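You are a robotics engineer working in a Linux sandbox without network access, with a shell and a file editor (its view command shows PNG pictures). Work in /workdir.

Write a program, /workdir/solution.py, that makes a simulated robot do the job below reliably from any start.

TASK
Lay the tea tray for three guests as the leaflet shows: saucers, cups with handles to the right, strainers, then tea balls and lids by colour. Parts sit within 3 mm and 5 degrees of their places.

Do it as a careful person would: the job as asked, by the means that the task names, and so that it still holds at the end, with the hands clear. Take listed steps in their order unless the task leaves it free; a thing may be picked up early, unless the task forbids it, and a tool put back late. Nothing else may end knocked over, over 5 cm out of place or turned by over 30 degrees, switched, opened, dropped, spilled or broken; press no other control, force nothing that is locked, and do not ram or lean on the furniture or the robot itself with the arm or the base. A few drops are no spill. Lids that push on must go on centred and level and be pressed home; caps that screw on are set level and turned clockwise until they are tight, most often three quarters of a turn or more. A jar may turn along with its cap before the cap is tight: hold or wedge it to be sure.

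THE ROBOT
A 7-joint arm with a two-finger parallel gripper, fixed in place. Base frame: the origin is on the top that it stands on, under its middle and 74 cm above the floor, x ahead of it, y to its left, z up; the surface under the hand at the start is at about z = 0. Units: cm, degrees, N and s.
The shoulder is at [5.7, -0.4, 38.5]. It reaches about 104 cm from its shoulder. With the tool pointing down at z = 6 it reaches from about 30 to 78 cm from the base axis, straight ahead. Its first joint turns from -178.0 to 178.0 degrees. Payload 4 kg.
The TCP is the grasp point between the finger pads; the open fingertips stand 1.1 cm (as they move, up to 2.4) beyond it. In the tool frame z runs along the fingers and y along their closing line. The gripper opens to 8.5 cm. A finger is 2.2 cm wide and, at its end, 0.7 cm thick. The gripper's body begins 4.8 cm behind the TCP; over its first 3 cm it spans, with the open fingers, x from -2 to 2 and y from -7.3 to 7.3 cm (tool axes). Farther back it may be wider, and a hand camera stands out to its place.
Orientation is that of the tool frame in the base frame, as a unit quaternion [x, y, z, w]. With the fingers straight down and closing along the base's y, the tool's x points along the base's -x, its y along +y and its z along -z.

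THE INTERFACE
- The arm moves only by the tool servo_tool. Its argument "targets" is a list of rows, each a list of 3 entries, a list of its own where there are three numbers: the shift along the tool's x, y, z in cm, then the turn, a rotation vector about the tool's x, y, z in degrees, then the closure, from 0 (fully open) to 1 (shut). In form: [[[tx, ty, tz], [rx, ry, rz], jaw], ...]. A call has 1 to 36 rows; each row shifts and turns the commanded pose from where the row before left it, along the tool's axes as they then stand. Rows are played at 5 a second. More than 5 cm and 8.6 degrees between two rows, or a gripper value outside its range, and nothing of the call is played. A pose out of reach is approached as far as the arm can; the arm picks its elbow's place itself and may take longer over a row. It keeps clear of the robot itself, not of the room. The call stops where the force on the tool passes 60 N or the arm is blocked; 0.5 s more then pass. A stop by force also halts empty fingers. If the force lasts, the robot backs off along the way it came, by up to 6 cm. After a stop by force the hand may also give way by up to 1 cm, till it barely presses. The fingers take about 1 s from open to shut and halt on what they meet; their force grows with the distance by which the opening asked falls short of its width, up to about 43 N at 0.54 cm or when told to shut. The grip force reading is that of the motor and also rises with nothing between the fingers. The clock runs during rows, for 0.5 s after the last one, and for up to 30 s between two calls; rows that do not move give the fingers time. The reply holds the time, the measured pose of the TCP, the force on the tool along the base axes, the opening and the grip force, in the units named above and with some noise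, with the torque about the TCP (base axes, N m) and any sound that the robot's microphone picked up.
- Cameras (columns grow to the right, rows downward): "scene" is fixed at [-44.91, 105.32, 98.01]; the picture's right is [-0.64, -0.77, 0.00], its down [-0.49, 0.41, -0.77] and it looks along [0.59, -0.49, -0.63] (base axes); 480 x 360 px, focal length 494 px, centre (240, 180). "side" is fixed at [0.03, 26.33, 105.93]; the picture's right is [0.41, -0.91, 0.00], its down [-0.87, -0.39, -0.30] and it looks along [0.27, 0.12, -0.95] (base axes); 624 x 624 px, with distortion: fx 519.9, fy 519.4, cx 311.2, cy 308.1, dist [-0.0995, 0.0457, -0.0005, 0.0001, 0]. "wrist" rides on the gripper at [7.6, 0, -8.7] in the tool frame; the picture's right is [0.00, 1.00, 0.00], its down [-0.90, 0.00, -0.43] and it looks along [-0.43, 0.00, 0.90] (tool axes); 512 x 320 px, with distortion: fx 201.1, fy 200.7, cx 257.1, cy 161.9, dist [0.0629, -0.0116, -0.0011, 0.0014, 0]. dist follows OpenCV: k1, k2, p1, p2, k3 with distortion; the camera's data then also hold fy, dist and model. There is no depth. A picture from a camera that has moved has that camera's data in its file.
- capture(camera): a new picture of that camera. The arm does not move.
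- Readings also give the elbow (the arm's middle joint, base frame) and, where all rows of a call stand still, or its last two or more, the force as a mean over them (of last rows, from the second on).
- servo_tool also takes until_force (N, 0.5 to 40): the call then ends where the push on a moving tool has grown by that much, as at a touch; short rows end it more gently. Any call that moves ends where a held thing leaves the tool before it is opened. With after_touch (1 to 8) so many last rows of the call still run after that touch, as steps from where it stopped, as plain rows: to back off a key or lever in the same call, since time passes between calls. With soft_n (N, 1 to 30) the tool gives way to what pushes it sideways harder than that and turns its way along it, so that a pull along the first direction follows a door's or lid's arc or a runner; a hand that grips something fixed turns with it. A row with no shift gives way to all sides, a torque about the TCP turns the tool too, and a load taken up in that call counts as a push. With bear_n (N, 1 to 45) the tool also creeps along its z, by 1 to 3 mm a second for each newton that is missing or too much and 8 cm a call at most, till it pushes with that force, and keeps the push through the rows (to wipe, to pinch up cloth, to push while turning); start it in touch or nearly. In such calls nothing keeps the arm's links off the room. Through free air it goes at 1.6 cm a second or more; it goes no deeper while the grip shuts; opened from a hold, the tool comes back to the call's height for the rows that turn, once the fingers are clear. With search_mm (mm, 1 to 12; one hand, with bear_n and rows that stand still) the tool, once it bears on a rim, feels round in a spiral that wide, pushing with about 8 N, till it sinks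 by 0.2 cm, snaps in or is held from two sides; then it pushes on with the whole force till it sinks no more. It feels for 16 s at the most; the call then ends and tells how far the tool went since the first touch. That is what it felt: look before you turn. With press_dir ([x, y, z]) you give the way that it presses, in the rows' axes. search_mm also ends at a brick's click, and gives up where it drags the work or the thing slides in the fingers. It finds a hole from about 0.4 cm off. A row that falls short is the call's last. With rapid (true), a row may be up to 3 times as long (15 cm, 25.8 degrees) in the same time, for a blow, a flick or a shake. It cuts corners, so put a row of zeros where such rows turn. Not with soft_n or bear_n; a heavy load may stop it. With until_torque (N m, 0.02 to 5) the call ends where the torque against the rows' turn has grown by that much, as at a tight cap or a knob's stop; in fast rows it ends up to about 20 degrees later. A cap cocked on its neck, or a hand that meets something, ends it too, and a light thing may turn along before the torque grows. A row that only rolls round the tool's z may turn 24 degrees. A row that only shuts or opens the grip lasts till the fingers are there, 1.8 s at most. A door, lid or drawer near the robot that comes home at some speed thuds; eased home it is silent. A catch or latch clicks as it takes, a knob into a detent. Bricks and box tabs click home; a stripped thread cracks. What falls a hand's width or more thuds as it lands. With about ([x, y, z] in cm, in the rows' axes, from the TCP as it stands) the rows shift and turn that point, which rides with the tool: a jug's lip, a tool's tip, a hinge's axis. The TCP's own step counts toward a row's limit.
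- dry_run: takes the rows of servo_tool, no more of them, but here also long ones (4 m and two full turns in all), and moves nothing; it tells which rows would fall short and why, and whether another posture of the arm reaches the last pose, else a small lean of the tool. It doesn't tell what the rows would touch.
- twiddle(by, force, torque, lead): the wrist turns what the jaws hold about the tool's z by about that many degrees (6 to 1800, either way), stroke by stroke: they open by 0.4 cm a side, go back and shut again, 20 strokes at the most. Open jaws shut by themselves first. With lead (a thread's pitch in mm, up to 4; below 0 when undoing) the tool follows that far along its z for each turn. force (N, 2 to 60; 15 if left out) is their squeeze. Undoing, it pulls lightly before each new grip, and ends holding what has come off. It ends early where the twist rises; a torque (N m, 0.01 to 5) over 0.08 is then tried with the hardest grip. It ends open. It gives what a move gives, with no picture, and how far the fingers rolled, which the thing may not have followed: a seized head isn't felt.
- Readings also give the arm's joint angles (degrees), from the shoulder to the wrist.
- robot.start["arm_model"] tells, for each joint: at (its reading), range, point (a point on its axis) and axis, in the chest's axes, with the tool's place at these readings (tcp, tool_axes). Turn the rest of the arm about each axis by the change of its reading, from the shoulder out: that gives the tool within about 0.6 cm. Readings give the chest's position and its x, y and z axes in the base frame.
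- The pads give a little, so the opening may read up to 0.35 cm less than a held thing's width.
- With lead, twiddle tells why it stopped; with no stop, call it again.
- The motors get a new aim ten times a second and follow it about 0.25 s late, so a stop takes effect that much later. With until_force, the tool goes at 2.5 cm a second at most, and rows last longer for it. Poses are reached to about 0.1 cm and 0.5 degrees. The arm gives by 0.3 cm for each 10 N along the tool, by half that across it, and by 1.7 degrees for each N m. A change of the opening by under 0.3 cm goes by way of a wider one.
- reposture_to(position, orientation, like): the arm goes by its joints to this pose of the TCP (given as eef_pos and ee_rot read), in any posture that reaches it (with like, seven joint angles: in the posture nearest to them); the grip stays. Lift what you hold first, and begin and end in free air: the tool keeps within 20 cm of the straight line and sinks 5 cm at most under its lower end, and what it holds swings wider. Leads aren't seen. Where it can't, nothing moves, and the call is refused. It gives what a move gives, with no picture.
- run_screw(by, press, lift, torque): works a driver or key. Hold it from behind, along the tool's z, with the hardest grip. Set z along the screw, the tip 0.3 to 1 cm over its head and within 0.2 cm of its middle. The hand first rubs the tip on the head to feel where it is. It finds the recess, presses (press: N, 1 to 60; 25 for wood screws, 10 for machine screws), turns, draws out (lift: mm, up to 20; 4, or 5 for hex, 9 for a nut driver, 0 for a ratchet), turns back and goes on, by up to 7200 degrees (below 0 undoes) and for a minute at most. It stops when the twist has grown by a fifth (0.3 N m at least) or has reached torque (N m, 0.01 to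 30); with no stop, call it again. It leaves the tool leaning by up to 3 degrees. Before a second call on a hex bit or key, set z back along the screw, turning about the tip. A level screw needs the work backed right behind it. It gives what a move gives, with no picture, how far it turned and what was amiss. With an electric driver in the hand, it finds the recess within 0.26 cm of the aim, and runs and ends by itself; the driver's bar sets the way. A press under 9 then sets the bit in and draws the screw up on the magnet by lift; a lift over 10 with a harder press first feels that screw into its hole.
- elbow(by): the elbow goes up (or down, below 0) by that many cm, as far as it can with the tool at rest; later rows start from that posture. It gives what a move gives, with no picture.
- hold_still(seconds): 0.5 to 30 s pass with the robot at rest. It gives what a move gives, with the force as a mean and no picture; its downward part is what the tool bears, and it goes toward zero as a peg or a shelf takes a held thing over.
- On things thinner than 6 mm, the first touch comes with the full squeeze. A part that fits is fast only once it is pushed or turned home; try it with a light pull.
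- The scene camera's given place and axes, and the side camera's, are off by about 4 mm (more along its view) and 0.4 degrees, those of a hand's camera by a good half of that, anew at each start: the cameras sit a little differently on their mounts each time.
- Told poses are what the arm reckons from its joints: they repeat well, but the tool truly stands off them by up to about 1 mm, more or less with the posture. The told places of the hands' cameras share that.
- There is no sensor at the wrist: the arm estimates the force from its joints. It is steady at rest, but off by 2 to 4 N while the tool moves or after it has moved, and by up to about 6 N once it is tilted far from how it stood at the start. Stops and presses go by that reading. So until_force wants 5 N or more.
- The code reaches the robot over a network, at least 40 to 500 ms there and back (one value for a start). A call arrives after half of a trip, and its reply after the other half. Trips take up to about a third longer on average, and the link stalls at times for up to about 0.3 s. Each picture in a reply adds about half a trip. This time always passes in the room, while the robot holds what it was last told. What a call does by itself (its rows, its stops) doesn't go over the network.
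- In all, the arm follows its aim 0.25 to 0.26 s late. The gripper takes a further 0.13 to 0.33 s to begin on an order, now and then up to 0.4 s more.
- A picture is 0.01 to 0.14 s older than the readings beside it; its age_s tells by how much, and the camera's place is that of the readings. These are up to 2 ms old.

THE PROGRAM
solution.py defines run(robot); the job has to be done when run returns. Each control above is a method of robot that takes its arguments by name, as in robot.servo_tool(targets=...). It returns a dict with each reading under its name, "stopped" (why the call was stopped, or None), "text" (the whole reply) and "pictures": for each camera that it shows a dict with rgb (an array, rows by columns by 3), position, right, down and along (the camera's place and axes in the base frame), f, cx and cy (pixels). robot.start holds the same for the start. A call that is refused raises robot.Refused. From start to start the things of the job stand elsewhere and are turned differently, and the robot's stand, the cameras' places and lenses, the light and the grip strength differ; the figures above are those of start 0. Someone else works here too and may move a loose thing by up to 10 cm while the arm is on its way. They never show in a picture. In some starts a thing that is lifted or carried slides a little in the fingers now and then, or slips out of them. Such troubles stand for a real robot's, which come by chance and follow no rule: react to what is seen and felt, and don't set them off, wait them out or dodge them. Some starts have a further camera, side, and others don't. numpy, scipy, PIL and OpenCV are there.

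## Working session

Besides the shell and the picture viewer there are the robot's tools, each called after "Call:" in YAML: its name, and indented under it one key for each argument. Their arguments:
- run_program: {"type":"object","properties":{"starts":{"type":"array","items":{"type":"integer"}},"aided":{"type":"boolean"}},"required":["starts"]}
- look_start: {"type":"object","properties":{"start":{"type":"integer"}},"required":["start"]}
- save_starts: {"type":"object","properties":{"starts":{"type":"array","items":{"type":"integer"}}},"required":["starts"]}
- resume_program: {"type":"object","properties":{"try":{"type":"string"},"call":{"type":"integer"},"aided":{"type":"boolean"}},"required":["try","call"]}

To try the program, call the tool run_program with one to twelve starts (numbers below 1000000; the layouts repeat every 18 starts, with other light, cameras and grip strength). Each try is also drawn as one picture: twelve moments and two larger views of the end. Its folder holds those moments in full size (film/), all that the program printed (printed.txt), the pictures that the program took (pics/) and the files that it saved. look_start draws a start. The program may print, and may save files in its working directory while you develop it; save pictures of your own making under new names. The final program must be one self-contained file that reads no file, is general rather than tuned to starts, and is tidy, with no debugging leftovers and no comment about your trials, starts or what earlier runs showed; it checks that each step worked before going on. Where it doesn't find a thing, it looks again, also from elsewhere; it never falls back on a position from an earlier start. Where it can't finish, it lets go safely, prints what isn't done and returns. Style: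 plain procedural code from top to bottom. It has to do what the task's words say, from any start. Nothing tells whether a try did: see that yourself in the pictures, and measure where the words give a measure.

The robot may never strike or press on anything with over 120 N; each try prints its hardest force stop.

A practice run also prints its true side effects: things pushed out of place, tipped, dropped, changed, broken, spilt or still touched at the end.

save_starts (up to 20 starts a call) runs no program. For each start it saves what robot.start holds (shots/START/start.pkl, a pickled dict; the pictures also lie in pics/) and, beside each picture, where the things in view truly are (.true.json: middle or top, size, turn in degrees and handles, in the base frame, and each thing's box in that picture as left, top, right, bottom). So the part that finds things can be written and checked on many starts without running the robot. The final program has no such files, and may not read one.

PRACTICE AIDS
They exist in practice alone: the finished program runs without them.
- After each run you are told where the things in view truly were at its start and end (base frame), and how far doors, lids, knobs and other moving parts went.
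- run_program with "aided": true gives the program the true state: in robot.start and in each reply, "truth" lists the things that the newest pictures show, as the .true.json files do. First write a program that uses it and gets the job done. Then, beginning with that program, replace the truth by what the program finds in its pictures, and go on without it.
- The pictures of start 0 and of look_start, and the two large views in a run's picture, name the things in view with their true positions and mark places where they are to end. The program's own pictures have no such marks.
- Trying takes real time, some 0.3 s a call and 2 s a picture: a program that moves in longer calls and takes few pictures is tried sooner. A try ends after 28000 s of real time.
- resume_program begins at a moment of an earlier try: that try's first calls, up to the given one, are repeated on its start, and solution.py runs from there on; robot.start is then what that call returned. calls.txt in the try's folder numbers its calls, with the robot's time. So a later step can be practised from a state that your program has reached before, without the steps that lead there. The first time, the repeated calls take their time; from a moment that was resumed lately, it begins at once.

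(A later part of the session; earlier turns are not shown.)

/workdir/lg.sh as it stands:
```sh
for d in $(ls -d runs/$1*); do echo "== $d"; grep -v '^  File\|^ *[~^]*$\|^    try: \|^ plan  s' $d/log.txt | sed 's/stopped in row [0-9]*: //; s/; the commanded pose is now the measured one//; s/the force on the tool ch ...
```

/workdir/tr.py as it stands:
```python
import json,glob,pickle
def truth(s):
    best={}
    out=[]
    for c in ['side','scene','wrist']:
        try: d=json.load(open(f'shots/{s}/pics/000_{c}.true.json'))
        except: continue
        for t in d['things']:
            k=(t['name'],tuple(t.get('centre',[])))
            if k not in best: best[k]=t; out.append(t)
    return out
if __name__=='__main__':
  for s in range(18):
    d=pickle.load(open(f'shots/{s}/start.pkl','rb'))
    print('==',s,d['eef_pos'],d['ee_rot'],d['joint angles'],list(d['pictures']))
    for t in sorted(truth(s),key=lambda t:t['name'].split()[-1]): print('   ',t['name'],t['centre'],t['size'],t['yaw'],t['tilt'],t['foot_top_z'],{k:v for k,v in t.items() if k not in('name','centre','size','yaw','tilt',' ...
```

Call:
run_program:
  starts: [2,5,7,9]
  aided: true

```text
start 2: the program ran to its end; ended at 672 s after 303 calls; force stops 0; side effects: none; picture: runs/022_start2/film.png
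truly, at the start (base frame, cm): bamboo tea tray middle [55.0, 1.6, 2.4], turned -135.0 degrees; saucer middle [82.6, 23.5, 1.9], turned -135.0 degrees; yellow tea cup middle [24.4, -19.5, 4.5], turned -3.0 degrees; tea strainer middle [36.7, -11.5, 3.2], turned -73.0 degrees; yellow tea ball middle [52.3, 32.7, 1.3], turned 67.0 degrees; yellow cup lid middle [47.9, 11.5, 2.6], turned -179.0 degrees; saucer middle [73.8, 32.3, 1.9], turned -135.0 degrees; red tea cup middle [41.4, -21.6, 4.5], turned 137.0 degrees; tea strainer middle [29.2, -2.3, 3.2], turned -135.0 degrees; red tea ball middle [62.3, 37.8, 2.2], turned 136.0 degrees; red cup lid middle [34.2, 7.9, 2.6], turned 82.0 degrees; saucer middle [73.4, 16.4, 1.9], turned -135.0 degrees; green tea cup middle [41.0, -36.7, 3.7], turned -133.0 degrees; tea strainer middle [21.8, -8.3, 3.2], turned -135.0 degrees; green tea ball middle [64.9, 24.9, 2.4], turned -135.0 degrees; green cup lid middle [53.7, 19.1, 2.6], turned 112.0 degrees
truly, at the end (base frame, cm): bamboo tea tray middle [55.0, 1.6, 2.4], turned -135.0 degrees; saucer middle [47.6, -5.6, 2.5], turned 158.0 degrees; yellow tea cup middle [61.5, 8.2, 5.9], turned -134.0 degrees; tea strainer middle [62.3, 9.2, 8.1], turned -72.0 degrees; yellow tea ball middle [62.5, 9.2, 7.6], turned 122.0 degrees; yellow cup lid middle [62.3, 9.3, 11.4], turned 175.0 degrees; saucer middle [54.9, 1.7, 2.5], turned 159.0 degrees; red tea cup middle [54.2, 0.9, 5.9], turned -134.0 degrees; tea strainer middle [55.1, 1.8, 8.1], turned -125.0 degrees; red tea ball middle [55.2, 1.7, 7.6], turned 99.0 degrees; red cup lid middle [55.1, 1.8, 11.4], turned 64.0 degrees; saucer middle [62.3, 9.1, 2.5], turned 176.0 degrees; green tea cup middle [46.7, -6.6, 5.9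], turned -135.0 degrees; tea strainer middle [47.6, -5.6, 8.1], turned -135.0 degrees; green tea ball middle [47.7, -5.7, 7.6], turned -165.0 degrees; green cup lid middle [47.7, -5.6, 11.4], turned 81.0 degrees
Looking again: the saucer is not where it was.
The tray is laid.

start 5: the program ran to its end; ended at 654 s after 343 calls; force stops 0; side effects: none; picture: runs/022_start5/film.png
truly, at the start (base frame, cm): bamboo tea tray middle [37.8, 40.0, 2.4], turned -90.0 degrees; saucer middle [41.8, 75.0, 1.9], turned -90.0 degrees; yellow tea cup middle [33.6, 7.7, 4.5], turned -100.0 degrees; tea strainer middle [32.3, 17.5, 3.2], turned -90.0 degrees; yellow tea ball middle [11.1, 59.7, 1.3], turned -111.0 degrees; yellow cup lid middle [26.4, 41.8, 2.6], turned -88.0 degrees; saucer middle [29.3, 75.0, 1.9], turned -90.0 degrees; red tea cup middle [42.3, 16.2, 4.5], turned -90.0 degrees; tea strainer middle [21.3, 24.2, 3.2], turned -132.0 degrees; red tea ball middle [19.0, 64.4, 2.2], turned 124.0 degrees; red cup lid middle [14.1, 36.4, 2.2], turned 79.0 degrees; saucer middle [40.3, 63.5, 1.9], turned -90.0 degrees; green tea cup middle [42.3, 5.2, 4.5], turned -90.0 degrees; tea strainer middle [23.1, 8.8, 3.2], turned 122.0 degrees; green tea ball middle [31.3, 61.6, 2.2], turned -139.0 degrees; green cup lid middle [24.1, 55.3, 2.6], turned -104.0 degrees
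truly, at the end (base frame, cm): bamboo tea tray middle [37.8, 40.0, 2.4], turned -90.0 degrees; saucer middle [37.6, 29.7, 2.5], turned -156.0 degrees; yellow tea cup middle [37.8, 49.2, 5.9], turned -90.0 degrees; tea strainer middle [37.8, 40.1, 8.1], turned -78.0 degrees; yellow tea ball middle [37.8, 50.7, 7.6], turned -135.0 degrees; yellow cup lid middle [37.7, 50.5, 11.4], turned -94.0 degrees; saucer middle [37.6, 40.1, 2.5], turned -164.0 degrees; red tea cup middle [37.8, 38.8, 5.9], turned -89.0 degrees; tea strainer middle [37.7, 50.4, 8.1], turned -132.0 degrees; red tea ball middle [19.5, 64.3, 2.1], turned 124.0 degrees; red cup lid middle [14.1, 36.4, 2.2], turned 79.0 degrees; saucer middle [37.6, 50.5, 2.5], turned -157.0 degrees; green tea cup middle [37.7, 28.4, 5.9], turned -90.0 degrees; tea strainer middle [37.7, 29.8, 8.1], turned 140.0 degrees; green tea ball middle [37.8, 29.8, 7.6], turned -163.0 degrees; green cup lid middle [37.7, 29.8, 11.4], turned -134.0 degrees
Looking again: stopped in row 3: the held thing left the tool; the commanded pose is now the measured one.
Looking again: the red ball is not in the fingers.
Looking again: the red ball is not in the fingers.
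Looking again: the red ball is not in the fingers.
Looking again: the red ball is not in the fingers.
Looking again: the red ball is not in the fingers.
Looking again: the red ball is not in the fingers.
Looking again: the red ball is not in the fingers.
Not done: ball for the red guest, lid for the red guest.

start 7: the program ran to its end; ended at 539 s after 273 calls; force stops 0; side effects: none; picture: runs/022_start7/film.png
truly, at the start (base frame, cm): bamboo tea tray middle [37.8, 40.0, 2.4], turned -90.0 degrees; saucer middle [41.8, 75.0, 1.9], turned -90.0 degrees; yellow tea cup middle [31.3, 5.2, 4.5], turned -90.0 degrees; tea strainer middle [32.3, 17.5, 3.2], turned -90.0 degrees; yellow tea ball middle [11.6, 57.1, 1.3], turned -137.0 degrees; yellow cup lid middle [12.1, 33.4, 1.7], turned 33.0 degrees; saucer middle [29.3, 75.0, 1.9], turned -90.0 degrees; red tea cup middle [42.3, 16.2, 4.5], turned -90.0 degrees; tea strainer middle [22.3, 19.0, 3.2], turned -90.0 degrees; red tea ball middle [18.6, 63.7, 2.2], turned -134.0 degrees; red cup lid middle [26.4, 27.3, 2.6], turned 14.0 degrees; saucer middle [40.3, 63.5, 1.9], turned -90.0 degrees; green tea cup middle [45.5, -4.0, 3.8], turned -32.0 degrees; tea strainer middle [22.9, 10.7, 3.2], turned -21.0 degrees; green tea ball middle [28.3, 63.5, 2.4], turned -90.0 degrees; green cup lid middle [14.5, 44.7, 2.3], turned -83.0 degrees
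truly, at the end (base frame, cm): bamboo tea tray middle [37.8, 40.0, 2.4], turned -90.0 degrees; saucer middle [37.6, 29.6, 2.5], turned -157.0 degrees; yellow tea cup middle [37.6, 49.1, 5.9], turned -90.0 degrees; tea strainer middle [37.5, 50.4, 8.1], turned -72.0 degrees; yellow tea ball middle [37.6, 50.5, 7.6], turned -161.0 degrees; yellow cup lid middle [37.5, 50.5, 11.4], turned 15.0 degrees; saucer middle [37.6, 40.0, 2.5], turned -162.0 degrees; red tea cup middle [37.7, 38.8, 5.9], turned -89.0 degrees; tea strainer middle [37.6, 40.2, 8.1], turned -96.0 degrees; red tea ball middle [37.6, 40.2, 7.6], turned -158.0 degrees; red cup lid middle [37.5, 40.1, 11.4], turned 13.0 degrees; saucer middle [37.6, 50.5, 2.5], turned -155.0 degrees; green tea cup middle [37.6, 28.4, 5.9], turned -90.0 degrees; tea strainer middle [37.6, 29.7, 8.1], turned 16.0 degrees; green tea ball middle [37.7, 29.7, 7.6], turned -120.0 degrees; green cup lid middle [37.6, 29.7, 11.4], turned -124.0 degrees
The tray is laid.

start 9: the program ran to its end; ended at 457 s after 245 calls; force stops 0; side effects: none; picture: runs/022_start9/film.png
truly, at the start (base frame, cm): bamboo tea tray middle [37.8, 40.0, 2.4], turned -90.0 degrees; saucer middle [58.4, 71.9, 1.0], turned 21.0 degrees; yellow tea cup middle [32.6, 3.5, 4.5], turned -92.0 degrees; tea strainer middle [32.3, 17.5, 3.2], turned -90.0 degrees; yellow tea ball middle [21.3, 59.0, 2.4], turned -90.0 degrees; yellow cup lid middle [11.3, 52.2, 1.7], turned 71.0 degrees; saucer middle [29.3, 75.0, 1.9], turned -90.0 degrees; red tea cup middle [42.3, 16.2, 4.5], turned -90.0 degrees; tea strainer middle [22.3, 23.6, 3.2], turned 93.0 degrees; red tea ball middle [20.0, 63.3, 2.2], turned -61.0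 degrees; red cup lid middle [20.9, 32.4, 2.6], turned -105.0 degrees; saucer middle [40.3, 63.5, 1.9], turned -90.0 degrees; green tea cup middle [46.0, 2.4, 4.5], turned -147.0 degrees; tea strainer middle [21.4, 6.7, 3.2], turned 39.0 degrees; green tea ball middle [32.8, 60.5, 2.2], turned 81.0 degrees; green cup lid middle [25.4, 50.1, 2.6], turned -70.0 degrees
truly, at the end (base frame, cm): bamboo tea tray middle [37.8, 40.0, 2.4], turned -90.0 degrees; saucer middle [58.4, 71.9, 1.0], turned 21.0 degrees; yellow tea cup middle [37.7, 49.3, 5.9], turned -90.0 degrees; tea strainer middle [37.6, 40.3, 8.1], turned -78.0 degrees; yellow tea ball middle [37.7, 50.6, 7.6], turned -108.0 degrees; yellow cup lid middle [37.5, 50.6, 11.4], turned 47.0 degrees; saucer middle [37.6, 40.1, 2.5], turned -164.0 degrees; red tea cup middle [37.6, 38.9, 5.9], turned -89.0 degrees; tea strainer middle [37.6, 50.5, 8.1], turned 95.0 degrees; red tea ball middle [37.7, 40.4, 7.6], turned -85.0 degrees; red cup lid middle [37.6, 40.3, 11.4], turned -117.0 degrees; saucer middle [37.6, 50.5, 2.5], turned -175.0 degrees; green tea cup middle [46.0, 2.4, 4.5], turned -147.0 degrees; tea strainer middle [21.4, 6.7, 3.2], turned 39.0 degrees; green tea ball middle [32.8, 60.5, 2.2], turned 81.0 degrees; green cup lid middle [25.4, 50.1, 2.6], turned -70.0 degrees
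Looking again: the hand cannot get at the saucer.
Looking again: the hand cannot get at the saucer.
Looking again: the hand cannot get at the saucer.
Looking again: the hand cannot get at the saucer.
Looking again: the hand cannot get at the saucer.
Looking again: the hand cannot get at the saucer.
Looking again: the hand cannot get at the saucer.
Looking again: the hand cannot get at the saucer.
Not done: saucer for the green guest, cup for the green guest, strainer for the green guest, ball for the green guest, lid for the green guest.
```

```bash
cd /workdir; python3 res.py 022; sh lg.sh 022_start5 | grep -A22 'HOVER red ball' | cut -c1-170 | head -30; sh lg.sh 022_start2 | grep -A22 'ASIDE' | cut -c1-170; grep -h 'review\|MOVED' runs/022*/log.txt | sort | uniq | awk 'NF>4' | cut -c1-150 | head -20
```

```text
022_start2 sa 0.08 0.04 0.09 | cu 0.14(+1) 0.21(+1) 0.11(+0) | st 0.14 0.24 0.09 | ba 0.30 0.33 0.20 | li 0.23 0.24 0.18 | laid 15 t 672.0 cpu 32 !! 1
022_start5 sa 0.10 0.10 0.10 | cu 0.19(+0) 0.17(+1) 0.09(+0) | st 0.08 0.21 0.22 | ba 22.84 - 0.27 | li 0.13 23.79T16 0.22 | laid 13 t 653.5 cpu 31 !! 8
022_start7 sa 0.10 0.02 0.02 | cu 0.05(+0) 0.08(+1) 0.05(+0) | st 0.12 0.20 0.10 | ba 0.10 0.20 0.13 | li 0.16 0.16 0.10 | laid 15 t 539.1 cpu 25 !! 0
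022_start9 sa 0.10 0.10 - | cu 0.17(+0) 0.16(+1) 28.15(-57) | st 0.10 0.30 28.06 | ba 11.19 0.41 - | li 12.22 0.30 - | laid 10 t 457.0 cpu 23 !! 8
HOVER red ball [19. 64.4 1. ] polar [79. 66. 4. -1. -0. 0.] t 358.4
 refit red ball v58 s0.98/1.00 d [ 0.05 0. -0. ] err [0.01 0.03 0.12] tilt 0.0/0
!! take: the held thing left the tool
 review lost ['red ball'] v60 
 found [('red ball', [18.9, 64.4, 0.8], 'err [-0.06 -0.02 -0.04] tilt 0.0/2')] v60
HOVER red ball [18.9 64.4 0.8] polar [79. 66. 4. -1. -0. 0.] t 380.8
 refit red ball v61 s0.84/1.00 d [ 0.05 -0.06 -0.01] err [-0.01 -0.08 -0.06] tilt 0.0/2
!! see_held: the red ball is not in the fingers
 review lost ['red ball'] v64 
 found [('red ball', [19.0, 64.4, 0.7], 'err [-0.03 -0.02 -0.07] tilt 0.0/1')] v64
HOVER red ball [19. 64.4 0.7] polar [79. 66. 4. -1. -0. 0.] t 405.4
 refit red ball v65 s0.85/1.00 d [ 0.02 -0.1 -0.01] err [-0.01 -0.12 -0.08] tilt 0.0/1
!! see_held: the red ball is not in the fingers
 review lost ['red ball'] v68 
 found [('red ball', [19.1, 64.3, 0.2], 'err [-0.07 -0.04 -0.57] tilt 0.0/0')] v68
HOVER red ball [19.1 64.3 0.2] polar [78. 66. 3. -0. -0. -0.] t 430.1
 refit red ball v69 s0.93/1.00 d [-0.02 -0.21 -0. ] err [-0.09 -0.25 -0.57] tilt 0.0/0
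!! see_held: the red ball is not in the fingers
 review lost ['red ball'] v72 
 found [('red ball', [19.2, 64.3, 0.7], 'err [-0.1 0.03 -0.08] tilt 0.0/1')] v72
HOVER red ball [19.2 64.3 0.7] polar [78. 66. 4. -0. -0. 0.] t 455.0
 refit red ball v73 s0.86/1.00 d [ 0.03 -0.09 -0.01] err [-0.07 -0.06 -0.09] tilt 0.0/1
!! see_held: the red ball is not in the fingers
 review lost ['red ball'] v76 
 found [('red ball', [19.3, 64.3, 0.8], 'err [-0.02 0.03 0.01] tilt 0.0/3')] v76
HOVER red ball [19.3 64.3 0.8] polar [78. 66. 4. -0. -0. -0.] t 479.5
 refit red ball v77 s0.82/1.00 d [ 0.06 -0.04 -0.01] err [ 0.03 -0.02 -0. ] tilt 0.0/3
!! see_held: the red ball is not in the fingers
 review lost ['red ball'] v80 
 found [('red ball', [19.4, 64.3, 0.7], 'err [-0.03 -0.01 -0.05] tilt 0.0/2')] v80
ASIDE green cup
HOVER green cup [ 39.2 -33.5 3. ] polar [-45. 55. 4. 3. 25. 0.] t 259.9
 refit green cup v36 s0.86/1.00 d [-0.15 -0.04 -0.12] err [-0.01 0.03 -0.05] tilt 89.8/90 yaw 0.8
 held v37 s0.85/0.57 0.85 d [-0. 0.02 -0.05] [ 0.8 -0. -0. ] err [-0.01 0. -0.01] tilt 89.7/90 yaw 0.7 gap 5.93 34.3
 PUTAWAY green cup
 spare [ 32.41 -23.79 0.9 ] tilt 0 cost [2.35] [-43. 35. 8. 48. 67. -60.]
 held v38 s0.89/0.57 0.89 d [-0. -0. 0.01] [ 0.1 -0. -0. ] err [-0.04 0. -0.04] tilt 0.1/1 yaw 0.3 gap 5.93 34.2
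 touch -0.03 [0.9, 0.4, -1.1] [-43. 35. 8. 49. 67. -60.]
 review lost [] v40 
 found [] v40
HOVER green cup [ 32.4 -23.7 0.9] polar [-42. 35. 7. -72. -0. -0.] t 311.5
 refit green cup v41 s0.88/1.00 d [0.04 0.12 0.05] err [0.03 0.07 0.02] tilt 0.3/0 yaw 0.2
 held v42 s0.87/1.00 0.89 d [-0. 0.02 -0.03] [ 0. -0. 0.5] err [-0.03 0.08 0.04] tilt 0.7/0 yaw -0.8 gap 5.95 34.4
 held v43 s0.92/1.00 0.92 d [-0. 0. 0.01] [-0. 0. -0.1] err [-0.02 0.06 0.07] tilt 0.5/0 yaw -0.0 gap 5.95 34.5
 refit saucer v43 s0.98/1.00 d [ 0.05 -0.03 0.06] err [ 0.01 -0.01 0.06] tilt 0.0/0
 INPLACE saucer [0.02 0.04 0.03] tilt 0.0 
 held v44 s0.89/1.00 0.90 d [ 0. -0. -0.02] [ 0. -0. 0.1] err [-0.03 0.1 0.07] tilt 0.0/0 yaw -0.6 gap 5.95 34.6
 touch 0.04 [-0.6, 0.0, -1.9] [ -8. 42. 9. -97. 0. 0.]
 refit green cup v45 s0.88/1.00 d [-0.05 0.1 -0.03] err [-0. 0.16 -0. ] tilt 0.6/0 yaw 0.5
 INPLACE green cup [-0. 0.06 -0.03] tilt 0.6 yaw 0.4
HOVER strainer [ 36.7 -11.5 0.9] polar [-21. 33. 7. 33. 0. 0.] t 346.8
 refit strainer v46 s0.85/1.00 d [ 0.01 -0.01 0.01] err [-0.02 -0.02 -0.04] tilt 0.0/0
 held v47 s0.80/1.00 0.81 d [-0.08 0.01 0.04] [ 0. -0. -0.] err [-0.13 -0.05 -0.04] tilt 0.5/1 gap 5.76 34.8
  review lost [' saucer'] v10 
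  review lost ['red ball'] v60 
  review lost ['red ball'] v64 
  review lost ['red ball'] v68 
  review lost ['red ball'] v72 
  review lost ['red ball'] v76 
  review lost ['red ball'] v80 
  review lost ['red ball'] v84 
  review lost ['red ball'] v88 
  review lost [] v31 sa0.55/1.0
  review lost [] v75 sa0.57/1.0
```

```bash
cd /workdir && ls && wc -l src/*.py && cat src/p1.py
```

```text
__pycache__
base.py
build.sh
cam.py
colstat.py
dev.py
handchk.py
lg.sh
mont.py
ov.py
pics
res.py
resume.py
runs
shots
solution.py
src
src_v1
src_v2
start0
t1.py
t10.py
t11.py
t12.py
t13.py
t14.py
t15.py
t16.py
t17.py
t18.py
t19.py
t2.py
t20.py
t21.py
t3.py
t4.py
t5.py
t6.py
t7.py
t8.py
t9.py
tr.py
vview.py
   17 src/collect.py
   72 src/devlog.py
  375 src/p1.py
  331 src/p2.py
  257 src/p3.py
  278 src/p4.py
  211 src/p5.py
   14 src/x1.py
   31 src/x2.py
 1586 total
"""Lay the tea tray for three guests: saucers, cups, strainers, tea balls and lids.

Units are cm, degrees and N. A pose is a 4 x 4 matrix in the base frame. A part's own frame
has its origin in the middle of its foot, z along its axis and, on a cup, x towards the
handle. The tray's frame has x to the right and y towards the leaflet.
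"""
from collections import Counter
from contextlib import suppress
from types import SimpleNamespace

import cv2
import numpy as np
from scipy.spatial.transform import Rotation

# ---------------------------------------------------------------- the set and the robot

COLOURS = ("yellow", "red", "green")  # from left to right, as on the leaflet
RING_X = (-10.4, 0.0, 10.4)
TRAY_HALF = (16.25, 5.75)
TRAY_WALL, TRAY_FLOOR, TRAY_TOP = 0.5, 0.6, 3.0
MAT_TOP = 0.9

RADIUS = {"saucer": 4.4, "cup": 3.0, "strainer": 2.9, "ball": 1.3, "lid": 3.0}
HEIGHT = {"saucer": 2.0, "cup": 7.2, "strainer": 4.5, "ball": 2.6, "lid": 3.4}
# Each part rests on the one named, with its foot this far above that one's, and sinks in so deep.
RESTS = {"saucer": ("tray", TRAY_FLOOR, 0.45), "cup": ("saucer", 0.8, 1.2),
         "strainer": ("cup", 3.55, 3.65), "ball": ("strainer", 0.4, 4.1), "lid": ("strainer", 3.85, 0.65)}
# What the hand keeps clear of, as cylinders: radius, from height, to height.
BULK = {"saucer": [(4.4, 1.1, 2.0), (2.6, 0, 1.1)], "cup": [(3.0, 0, 7.2)],
        "strainer": [(2.9, 3.7, 4.5), (2.55, 0, 3.7)], "ball": [(1.3, 0.5, 2.1), (1.0, 0, 2.6)],
        "lid": [(3.0, 0, 1.4), (2.0, 0, 1.85), (0.8, 0, 3.4)]}
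HANDLE_BOX = ((2.9, -0.45, 1.9), (5.5, 0.45, 6.4))

# Furniture of the work place as boxes, round the spot where the tray is first seen.
MAT_BOX = ((-41.3, -21.7, -1), (41.3, 10.7, MAT_TOP))
FURNITURE = [((-99, -99, -9), (150, 99, 0)),  # table
             ((-99, 31.5, 0), (150, 99, 99)),  # wall
             ((-99, 9, 63), (150, 99, 99)),  # shelf
             ((49.8, -3, 0), (150, 12, 5)), ((50, 4.7, 0), (61.5, 10.6, 15)),  # conference set
             ((65, 11, 0), (150, 99, 32))]
LEAFLET_BOX, LEAFLET_FOOT, LEAFLET_LEAN = ((-22.5, 0, 0), (21, 30, 31)), 12.0, 27
STAND = [((-13, -13.5, 0), (12.5, 21.5, 10.3)), ((1, -5, 0), (11, 5, 44))]  # base frame

SHOULDER = np.array([6.0, 0.0, 38.5])
WRIST_BACK = 31.0  # from the TCP back to the wrist's middle joint
REACH = (25.5, 72.3)  # from the shoulder to that joint
LENS = np.array([7.57, 0.0, -8.71])  # the wrist camera in the tool frame
FULL_GAP = 8.5
UP = np.array([0.0, 0.0, 1.0])


class Trouble(Exception):
    """A step did not work."""


# ---------------------------------------------------------------- geometry

def unit(v):
    return v / np.maximum(np.linalg.norm(v, axis=-1, keepdims=True), 1e-9)


def shift(x=0.0, y=0.0, z=0.0):
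    pose = np.eye(4)
    pose[:3, 3] = x, y, z
    return pose


def turn(x=0.0, y=0.0, z=0.0):
    pose = np.eye(4)
    pose[:3, :3] = cv2.Rodrigues(np.radians([float(x), float(y), float(z)]))[0]
    return pose


def inverse(pose):
    return np.linalg.inv(pose)


def apply(pose, points):
    return np.asarray(points, float) @ pose[:3, :3].T + pose[:3, 3]


def turn_of(pose):
    return np.degrees(Rotation.from_matrix(pose[..., :3, :3]).as_rotvec())


def bearing(v):
    return np.degrees(np.arctan2(v[..., 1], v[..., 0]))


def wrap(angle):
    return (angle + 180) % 360 - 180


def tilt_of(pose):
    return np.degrees(np.arccos(np.clip(pose[2, 2], -1, 1)))


def flat_gap(a, b):
    return np.linalg.norm(np.asarray(a)[..., :2] - np.asarray(b)[..., :2], axis=-1)


def swing_to(start, end):
    """The smallest rotation that takes one direction to another."""
    axis = np.cross(start, end)
    return turn(*unit(axis) * np.degrees(np.arctan2(np.linalg.norm(axis), start @ end)))


def between(a, b, share):
    pose = a @ turn(*turn_of(inverse(a) @ b) * share)
    pose[:3, 3] = a[:3, 3] + (b[:3, 3] - a[:3, 3]) * share
    return pose


def circle(radius, height, count=72):
    angles = np.arange(count) * 2 * np.pi / count
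    return np.stack([radius * np.cos(angles), radius * np.sin(angles), np.full(count, height)], 1)


def hand_down(side, lean=0.0):
    """Fingers down, the camera at bearing `side`, the fingertips swung towards it by `lean`."""
    return turn(z=side) @ turn(x=180) @ turn(y=lean)


def middle(kind, pose):
    return apply(pose, [0, 0, HEIGHT[kind] / 2])


# ---------------------------------------------------------------- clearance and reach

def fingertip(gap):
    """How far the fingertips stand beyond the TCP at this opening."""
    return np.sqrt(5.75 ** 2 - (gap / 2 - 0.55) ** 2) - 3.3


def finger_balls(gap, side):
    """One finger with its linkage as balls (x, y, z, radius) in the tool frame."""
    tip = fingertip(gap)
    pad = [(x, gap / 2 + y, tip - back, 0) for x in (-1.1, 0, 1.1)
           for back, thick in ((0, 0.75), (0.9, 0.8), (1.8, 1.15), (2.7, 1.6), (3.7, 2.2))
           for y in (0, thick)]
    links = [(x, (1 - k) * (gap / 2 + 2.2) + k * (5.3 + gap / 10),
              (1 - k) * (tip - 5.1) - k * (7.3 + gap / 6), 1.0)
             for x in (-1, 1) for k in np.linspace(0, 1, 4)]
    return np.array(pad + links) * [1, side, 1, 1]


def hand_balls(*gaps):
    body = [(0, 0, -10, 4.2), (0, 0, -14, 4.3), (-4.5, 0, -11.5, 2.3), (8.2, 0, -10, 2.3)]
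    body += [(0, 0, z, 4.6) for z in (-18, -22, -26, -30, -33)]
    body += [(5.8, y, -17, 2.8) for y in (-2.5, 0, 2.5)]
    return np.vstack([body] + [finger_balls(gap, side) for gap in gaps for side in (-1, 1)])


def part_balls(kind, pose):
    """Points on a part's surface, in the form of hand_balls."""
    points = [circle(r, h, 12) for r, *ends in BULK[kind] for h in ends]
    if kind == "cup":
        points += [circle(3.0, 3.6, 12), [(5.5, 0, h) for h in (2.2, 4.2, 6.2)]]
    return np.pad(apply(pose, np.vstack(points)), ((0, 0), (0, 1)))


def loaded_balls(job, *gaps):
    """The hand as it is now and at these openings, with what it holds."""
    balls = hand_balls(job.now["finger_gap"], *gaps)
    return np.vstack([balls, part_balls(job.held.kind, job.grip)]) if job.held else balls


def box(pose, corners):
    low, high = np.array(corners, float)
    return inverse(pose @ shift(*(low + high) / 2)), (high - low) / 2


def solids_of(parts):
    """Solids are (inverse pose, half sizes) of boxes and cylinders."""
    cylinders = [(inverse(part.pose @ shift(z=(low + high) / 2)), np.array([r, (high - low) / 2]))
                 for part in parts for r, low, high in BULK[part.kind]]
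    return cylinders + [box(part.pose, HANDLE_BOX) for part in parts if part.kind == "cup"]


def tray_solids(job):
    (x, y), wall = TRAY_HALF, TRAY_WALL
    boards = [((-x, -y, 0), (x, y, TRAY_FLOOR))]
    boards += [((-x, low, 0), (x, low + wall, TRAY_TOP)) for low in (-y, y - wall)]
    boards += [((low, -y, 0), (low + wall, y, TRAY_TOP)) for low in (-x, x - wall)]
    return [box(job.tray, corners) for corners in boards]


def resting(job, but=None):
    """The parts that rest in a known place."""
    return [part for part in job.parts
            if part.pose is not None and part is not job.held and part is not but]


def obstacles(job, but=None):
    """All that the hand could meet."""
    solids = [box(np.eye(4), corners) for corners in STAND]
    solids += [box(job.room, corners) for corners in FURNITURE + [MAT_BOX]]
    solids += [box(job.room @ shift(y=LEAFLET_FOOT) @ turn(x=-LEAFLET_LEAN), LEAFLET_BOX)]
    return solids + tray_solids(job) + solids_of(resting(job, but))


def distance(solids, points, enough=9.0):
    """How far each point is from the nearest solid, below zero inside one."""
    flat = points.reshape(-1, 3).T.astype(np.float32)
    least = np.full(flat.shape[1], enough, np.float32)
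    for frame, half in solids:
        local = np.abs(frame[:3, :3].astype(np.float32) @ flat + frame[:3, 3:].astype(np.float32))
        if len(half) == 2:
            local = np.stack([np.sqrt(local[0] ** 2 + local[1] ** 2), local[2]])
        over = local - half[:, None].astype(np.float32)
        away = np.sqrt((np.maximum(over, 0) ** 2).sum(0)) + np.minimum(over.max(0), 0)
        least = np.minimum(least, away)
    return least.reshape(points.shape[:-1])


def clearance(solids, balls, poses):
    """For each pose, the least distance of the balls from the solids."""
    poses = np.asarray(poses).reshape(-1, 4, 4)
    points = np.einsum("nij,kj->nki", poses[:, :3, :3], balls[:, :3]) + poses[:, None, :3, 3]
    return (distance(solids, points) - balls[:, 3]).min(1)


def strain(poses):
    """How awkward each tool pose is for the arm; 10 and more is out of reach."""
    poses = np.asarray(poses).reshape(-1, 4, 4)
    wrist = poses[:, :3, 3] - WRIST_BACK * poses[:, :3, 2] - SHOULDER
    span, radius = np.linalg.norm(wrist, axis=1), np.linalg.norm(wrist[:, :2], axis=1)
    twist = np.abs(wrap(bearing(poses[:, :3, 0]) - bearing(poses[:, :3, 3] - SHOULDER)))
    inward = -np.einsum("ni,ni->n", poses[:, :2, 2], unit(wrist[:, :2]))
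    out = (span > REACH[1]) | (radius < REACH[0]) | (twist > 160) | (inward > 0.8 - span / 150)
    edge = np.maximum(span - REACH[1] + 3, 0) + np.maximum(REACH[0] + 2 - radius, 0)
    return 10 * out + 0.1 * edge + np.maximum(twist - 100, 0) / 60 + twist / 900


# ---------------------------------------------------------------- moving

def tool_pose(job):
    pose = shift(*job.now["eef_pos"])
    pose[:3, :3] = Rotation.from_quat(job.now["ee_rot"]).as_matrix()
    return pose


def closure(gap):
    return float(np.interp(gap, [0, 2.13, 4.23, 6.44, 8.12, FULL_GAP], [1, 0.75, 0.5, 0.25, 0.056, 0]))


def paced(path, step):
    """Poses along a path, one a row, that ease in and out."""
    path = np.asarray(path)
    lengths = np.linalg.norm(np.diff(path[:, :3, 3], axis=0), axis=1)
    turns = np.linalg.norm(turn_of(inverse(path[:-1]) @ path[1:]), axis=1)
    marks = np.r_[0, np.cumsum(np.maximum(lengths / step, turns / min(8, 4 * step)) + 1e-9)]
    ramp = 3 if step > 2 else 2 if step > 0.5 else 1
    count = int(np.ceil(marks[-1])) + ramp - 1
    speeds = np.minimum(ramp, np.minimum(np.arange(count) + 1, count - np.arange(count)))
    places = np.interp(np.cumsum(speeds) / speeds.sum() * marks[-1], marks, np.arange(len(path)))
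    starts = np.minimum(places.astype(int), len(path) - 2)
    return [between(path[i], path[i + 1], place - i) for i, place in zip(starts, places)]


def play(job, poses, **options):
    """Send the poses as rows. Tells why the arm stopped early, or None."""
    poses = np.array([tool_pose(job)] + list(poses))
    steps = inverse(poses[:-1]) @ poses[1:]
    rows = [[step[:3, 3].tolist(), angles.tolist(), job.jaw]
            for step, angles in zip(steps, turn_of(steps))]
    for first in range(0, len(rows), 36):
        job.now = job.robot.servo_tool(targets=rows[first:first + 36], **options)
        if job.now["stopped"]:
            if job.held and "left the tool" in job.now["stopped"]:
                job.held.pose = job.held = None
            return job.now["stopped"]
    return None


def follow(job, legs, step=4.0):
    """Go along paths through free air and come to rest at the end."""
    poses = [pose for leg in legs for pose in paced(leg, step)]
    stopped = play(job, poses + poses[-1:] * 2)
    missed = np.linalg.norm(tool_pose(job)[:3, 3] - poses[-1][:3, 3])
    if stopped or missed > 0.8:
        raise Trouble(stopped or f"the arm fell {missed:.1f} cm short")


def move(job, goal, step=2.0):
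    follow(job, [[tool_pose(job), goal]], step)


def set_gap(job, gap):
    job.jaw = closure(gap)
    play(job, [tool_pose(job)])


def polar(pose):
    """Bearing, radius and height round the first joint, with the hand's twist and lean."""
    place = pose[:3, 3] - SHOULDER * [1, 1, 0]
    local = turn(z=-bearing(place)) @ pose
    lean = swing_to(-UP, local[:3, 2])
    twist = bearing((lean.T @ local)[:3, 0])
    return np.r_[bearing(place), np.hypot(*place[:2]), place[2], twist, turn_of(lean)[:2]]


def from_polar(around, radius, height, twist, lean_x, lean_y):
    return (shift(*SHOULDER[:2]) @ turn(z=around) @ shift(radius, 0, height)
            @ turn(lean_x, lean_y) @ hand_down(twist))


def route(job, goal, pull, detour):
    """Tool poses round the base to the goal, pulled to a middling radius or bent away from the tray."""
    start, end = polar(tool_pose(job)), polar(goal)
    if abs(start[3]) > 150 and start[3] * job.now["joint angles"][6] < 0:
        start[3] -= 360 * np.sign(start[3])
    way = np.linspace(start, end, 33)
    bow = np.minimum(1, np.sin(np.linspace(0, np.pi, 33)) * 1.5)[:, None]
    way[:, 1:2] += pull * bow * (40 - way[:, 1:2])
    way[:, 4:] *= 1 - pull * bow
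    if job.held:
        way[1:-1, 2] = min(start[2], end[2])
    poses = np.array([from_polar(*values) for values in way])
    poses[:, :3, 3] -= detour * bow * job.room[:3, 1]
    return poses


def lift_clear(poses, solids, balls, wanted):
    """Raise a route where it comes too near the solids, with ramps before and after."""
    low = np.arange(len(poses))
    for _ in range(22):
        low = low[clearance(solids, balls, poses[low]) < wanted]
        poses[low, 2, 3] += 1
    along = np.r_[0, np.cumsum(flat_gap(poses[1:, :3, 3], poses[:-1, :3, 3]) + 0.2)]
    ramps = 1.5 * np.maximum(np.abs(along[:, None] - along) - 2.5, 0)
    poses[:, 2, 3] = (poses[:, 2, 3] - ramps).max(1)
    return poses


def travel(job, goal, gap=None):
    """Go to the goal by the lowest way that is clear."""
    here = tool_pose(job)
    balls = loaded_balls(job) if gap is None else loaded_balls(job, gap)
    solids = obstacles(job)
    wanted = min(1.8, clearance(solids, balls, [here, goal]).min() - 0.1)
    bends = [(0, 0), (0.4, 0), (0.8, 0)] + [(0, 5), (0, 10), (0, 16)] * bool(job.held)
    plans = []
    for pull, detour in bends:
        arc = lift_clear(route(job, goal, pull, detour), solids, balls, wanted)
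        ends = [between(a, b, k) for a, b in ((here, arc[0]), (arc[-1], goal)) for k in (0.3, 0.6)]
        span = np.linalg.norm(arc[:, :3, 3] - WRIST_BACK * arc[:, :3, 2] - SHOULDER, axis=1)
        room = min(wanted, clearance(solids, balls, [*arc, *ends]).min())
        room -= 2 * max(0, span.max() - REACH[1] - 0.5, REACH[0] - 0.7 - span.min())
        plans.append((arc[:, 2, 3].mean() + 3 * pull + detour / 8 - 10 * room, room, arc))
    _, room, arc = min(plans, key=lambda plan: plan[0])
    if room < min(wanted, 0.2):
        raise Trouble("there is no clear way for the hand")
    if gap is not None:
        job.jaw = closure(gap)
    legs = [[here, arc[0]], arc, [arc[-1], goal]]
    follow(job, [leg for leg in legs if leg is arc or abs(leg[0][2, 3] - leg[1][2, 3]) > 0.01],
           3.0 if job.held else 4.0)


def view_pose(job, point, distance, side=None):
    """A tool pose from which the wrist camera sees the point, if possible from bearing `side`."""
    aim = unit(np.array([-0.2, 0, 1]))
    ways = [(s, lean) for s in range(0, 360, 15) for lean in (0, -12, 12, -24, 24, 36)]
    poses = np.array([shift(*point) @ hand_down(*way) @ shift(*-(LENS + aim * distance))
                      for way in ways])
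    sides, leans = np.array(ways).T
    if side is None:
        side = bearing(tool_pose(job)[:3, 0])
    room = clearance(obstacles(job), loaded_balls(job), poses)
    cost = strain(poses) + np.abs(leans) / 40 + np.abs(wrap(sides - side)) / 60
    cost += 2 * np.maximum(3 - room, 0) + 10 * (room < 1)
    if cost.min() >= 10:
        raise Trouble("the camera cannot get there")
    return poses[cost.argmin()]
```

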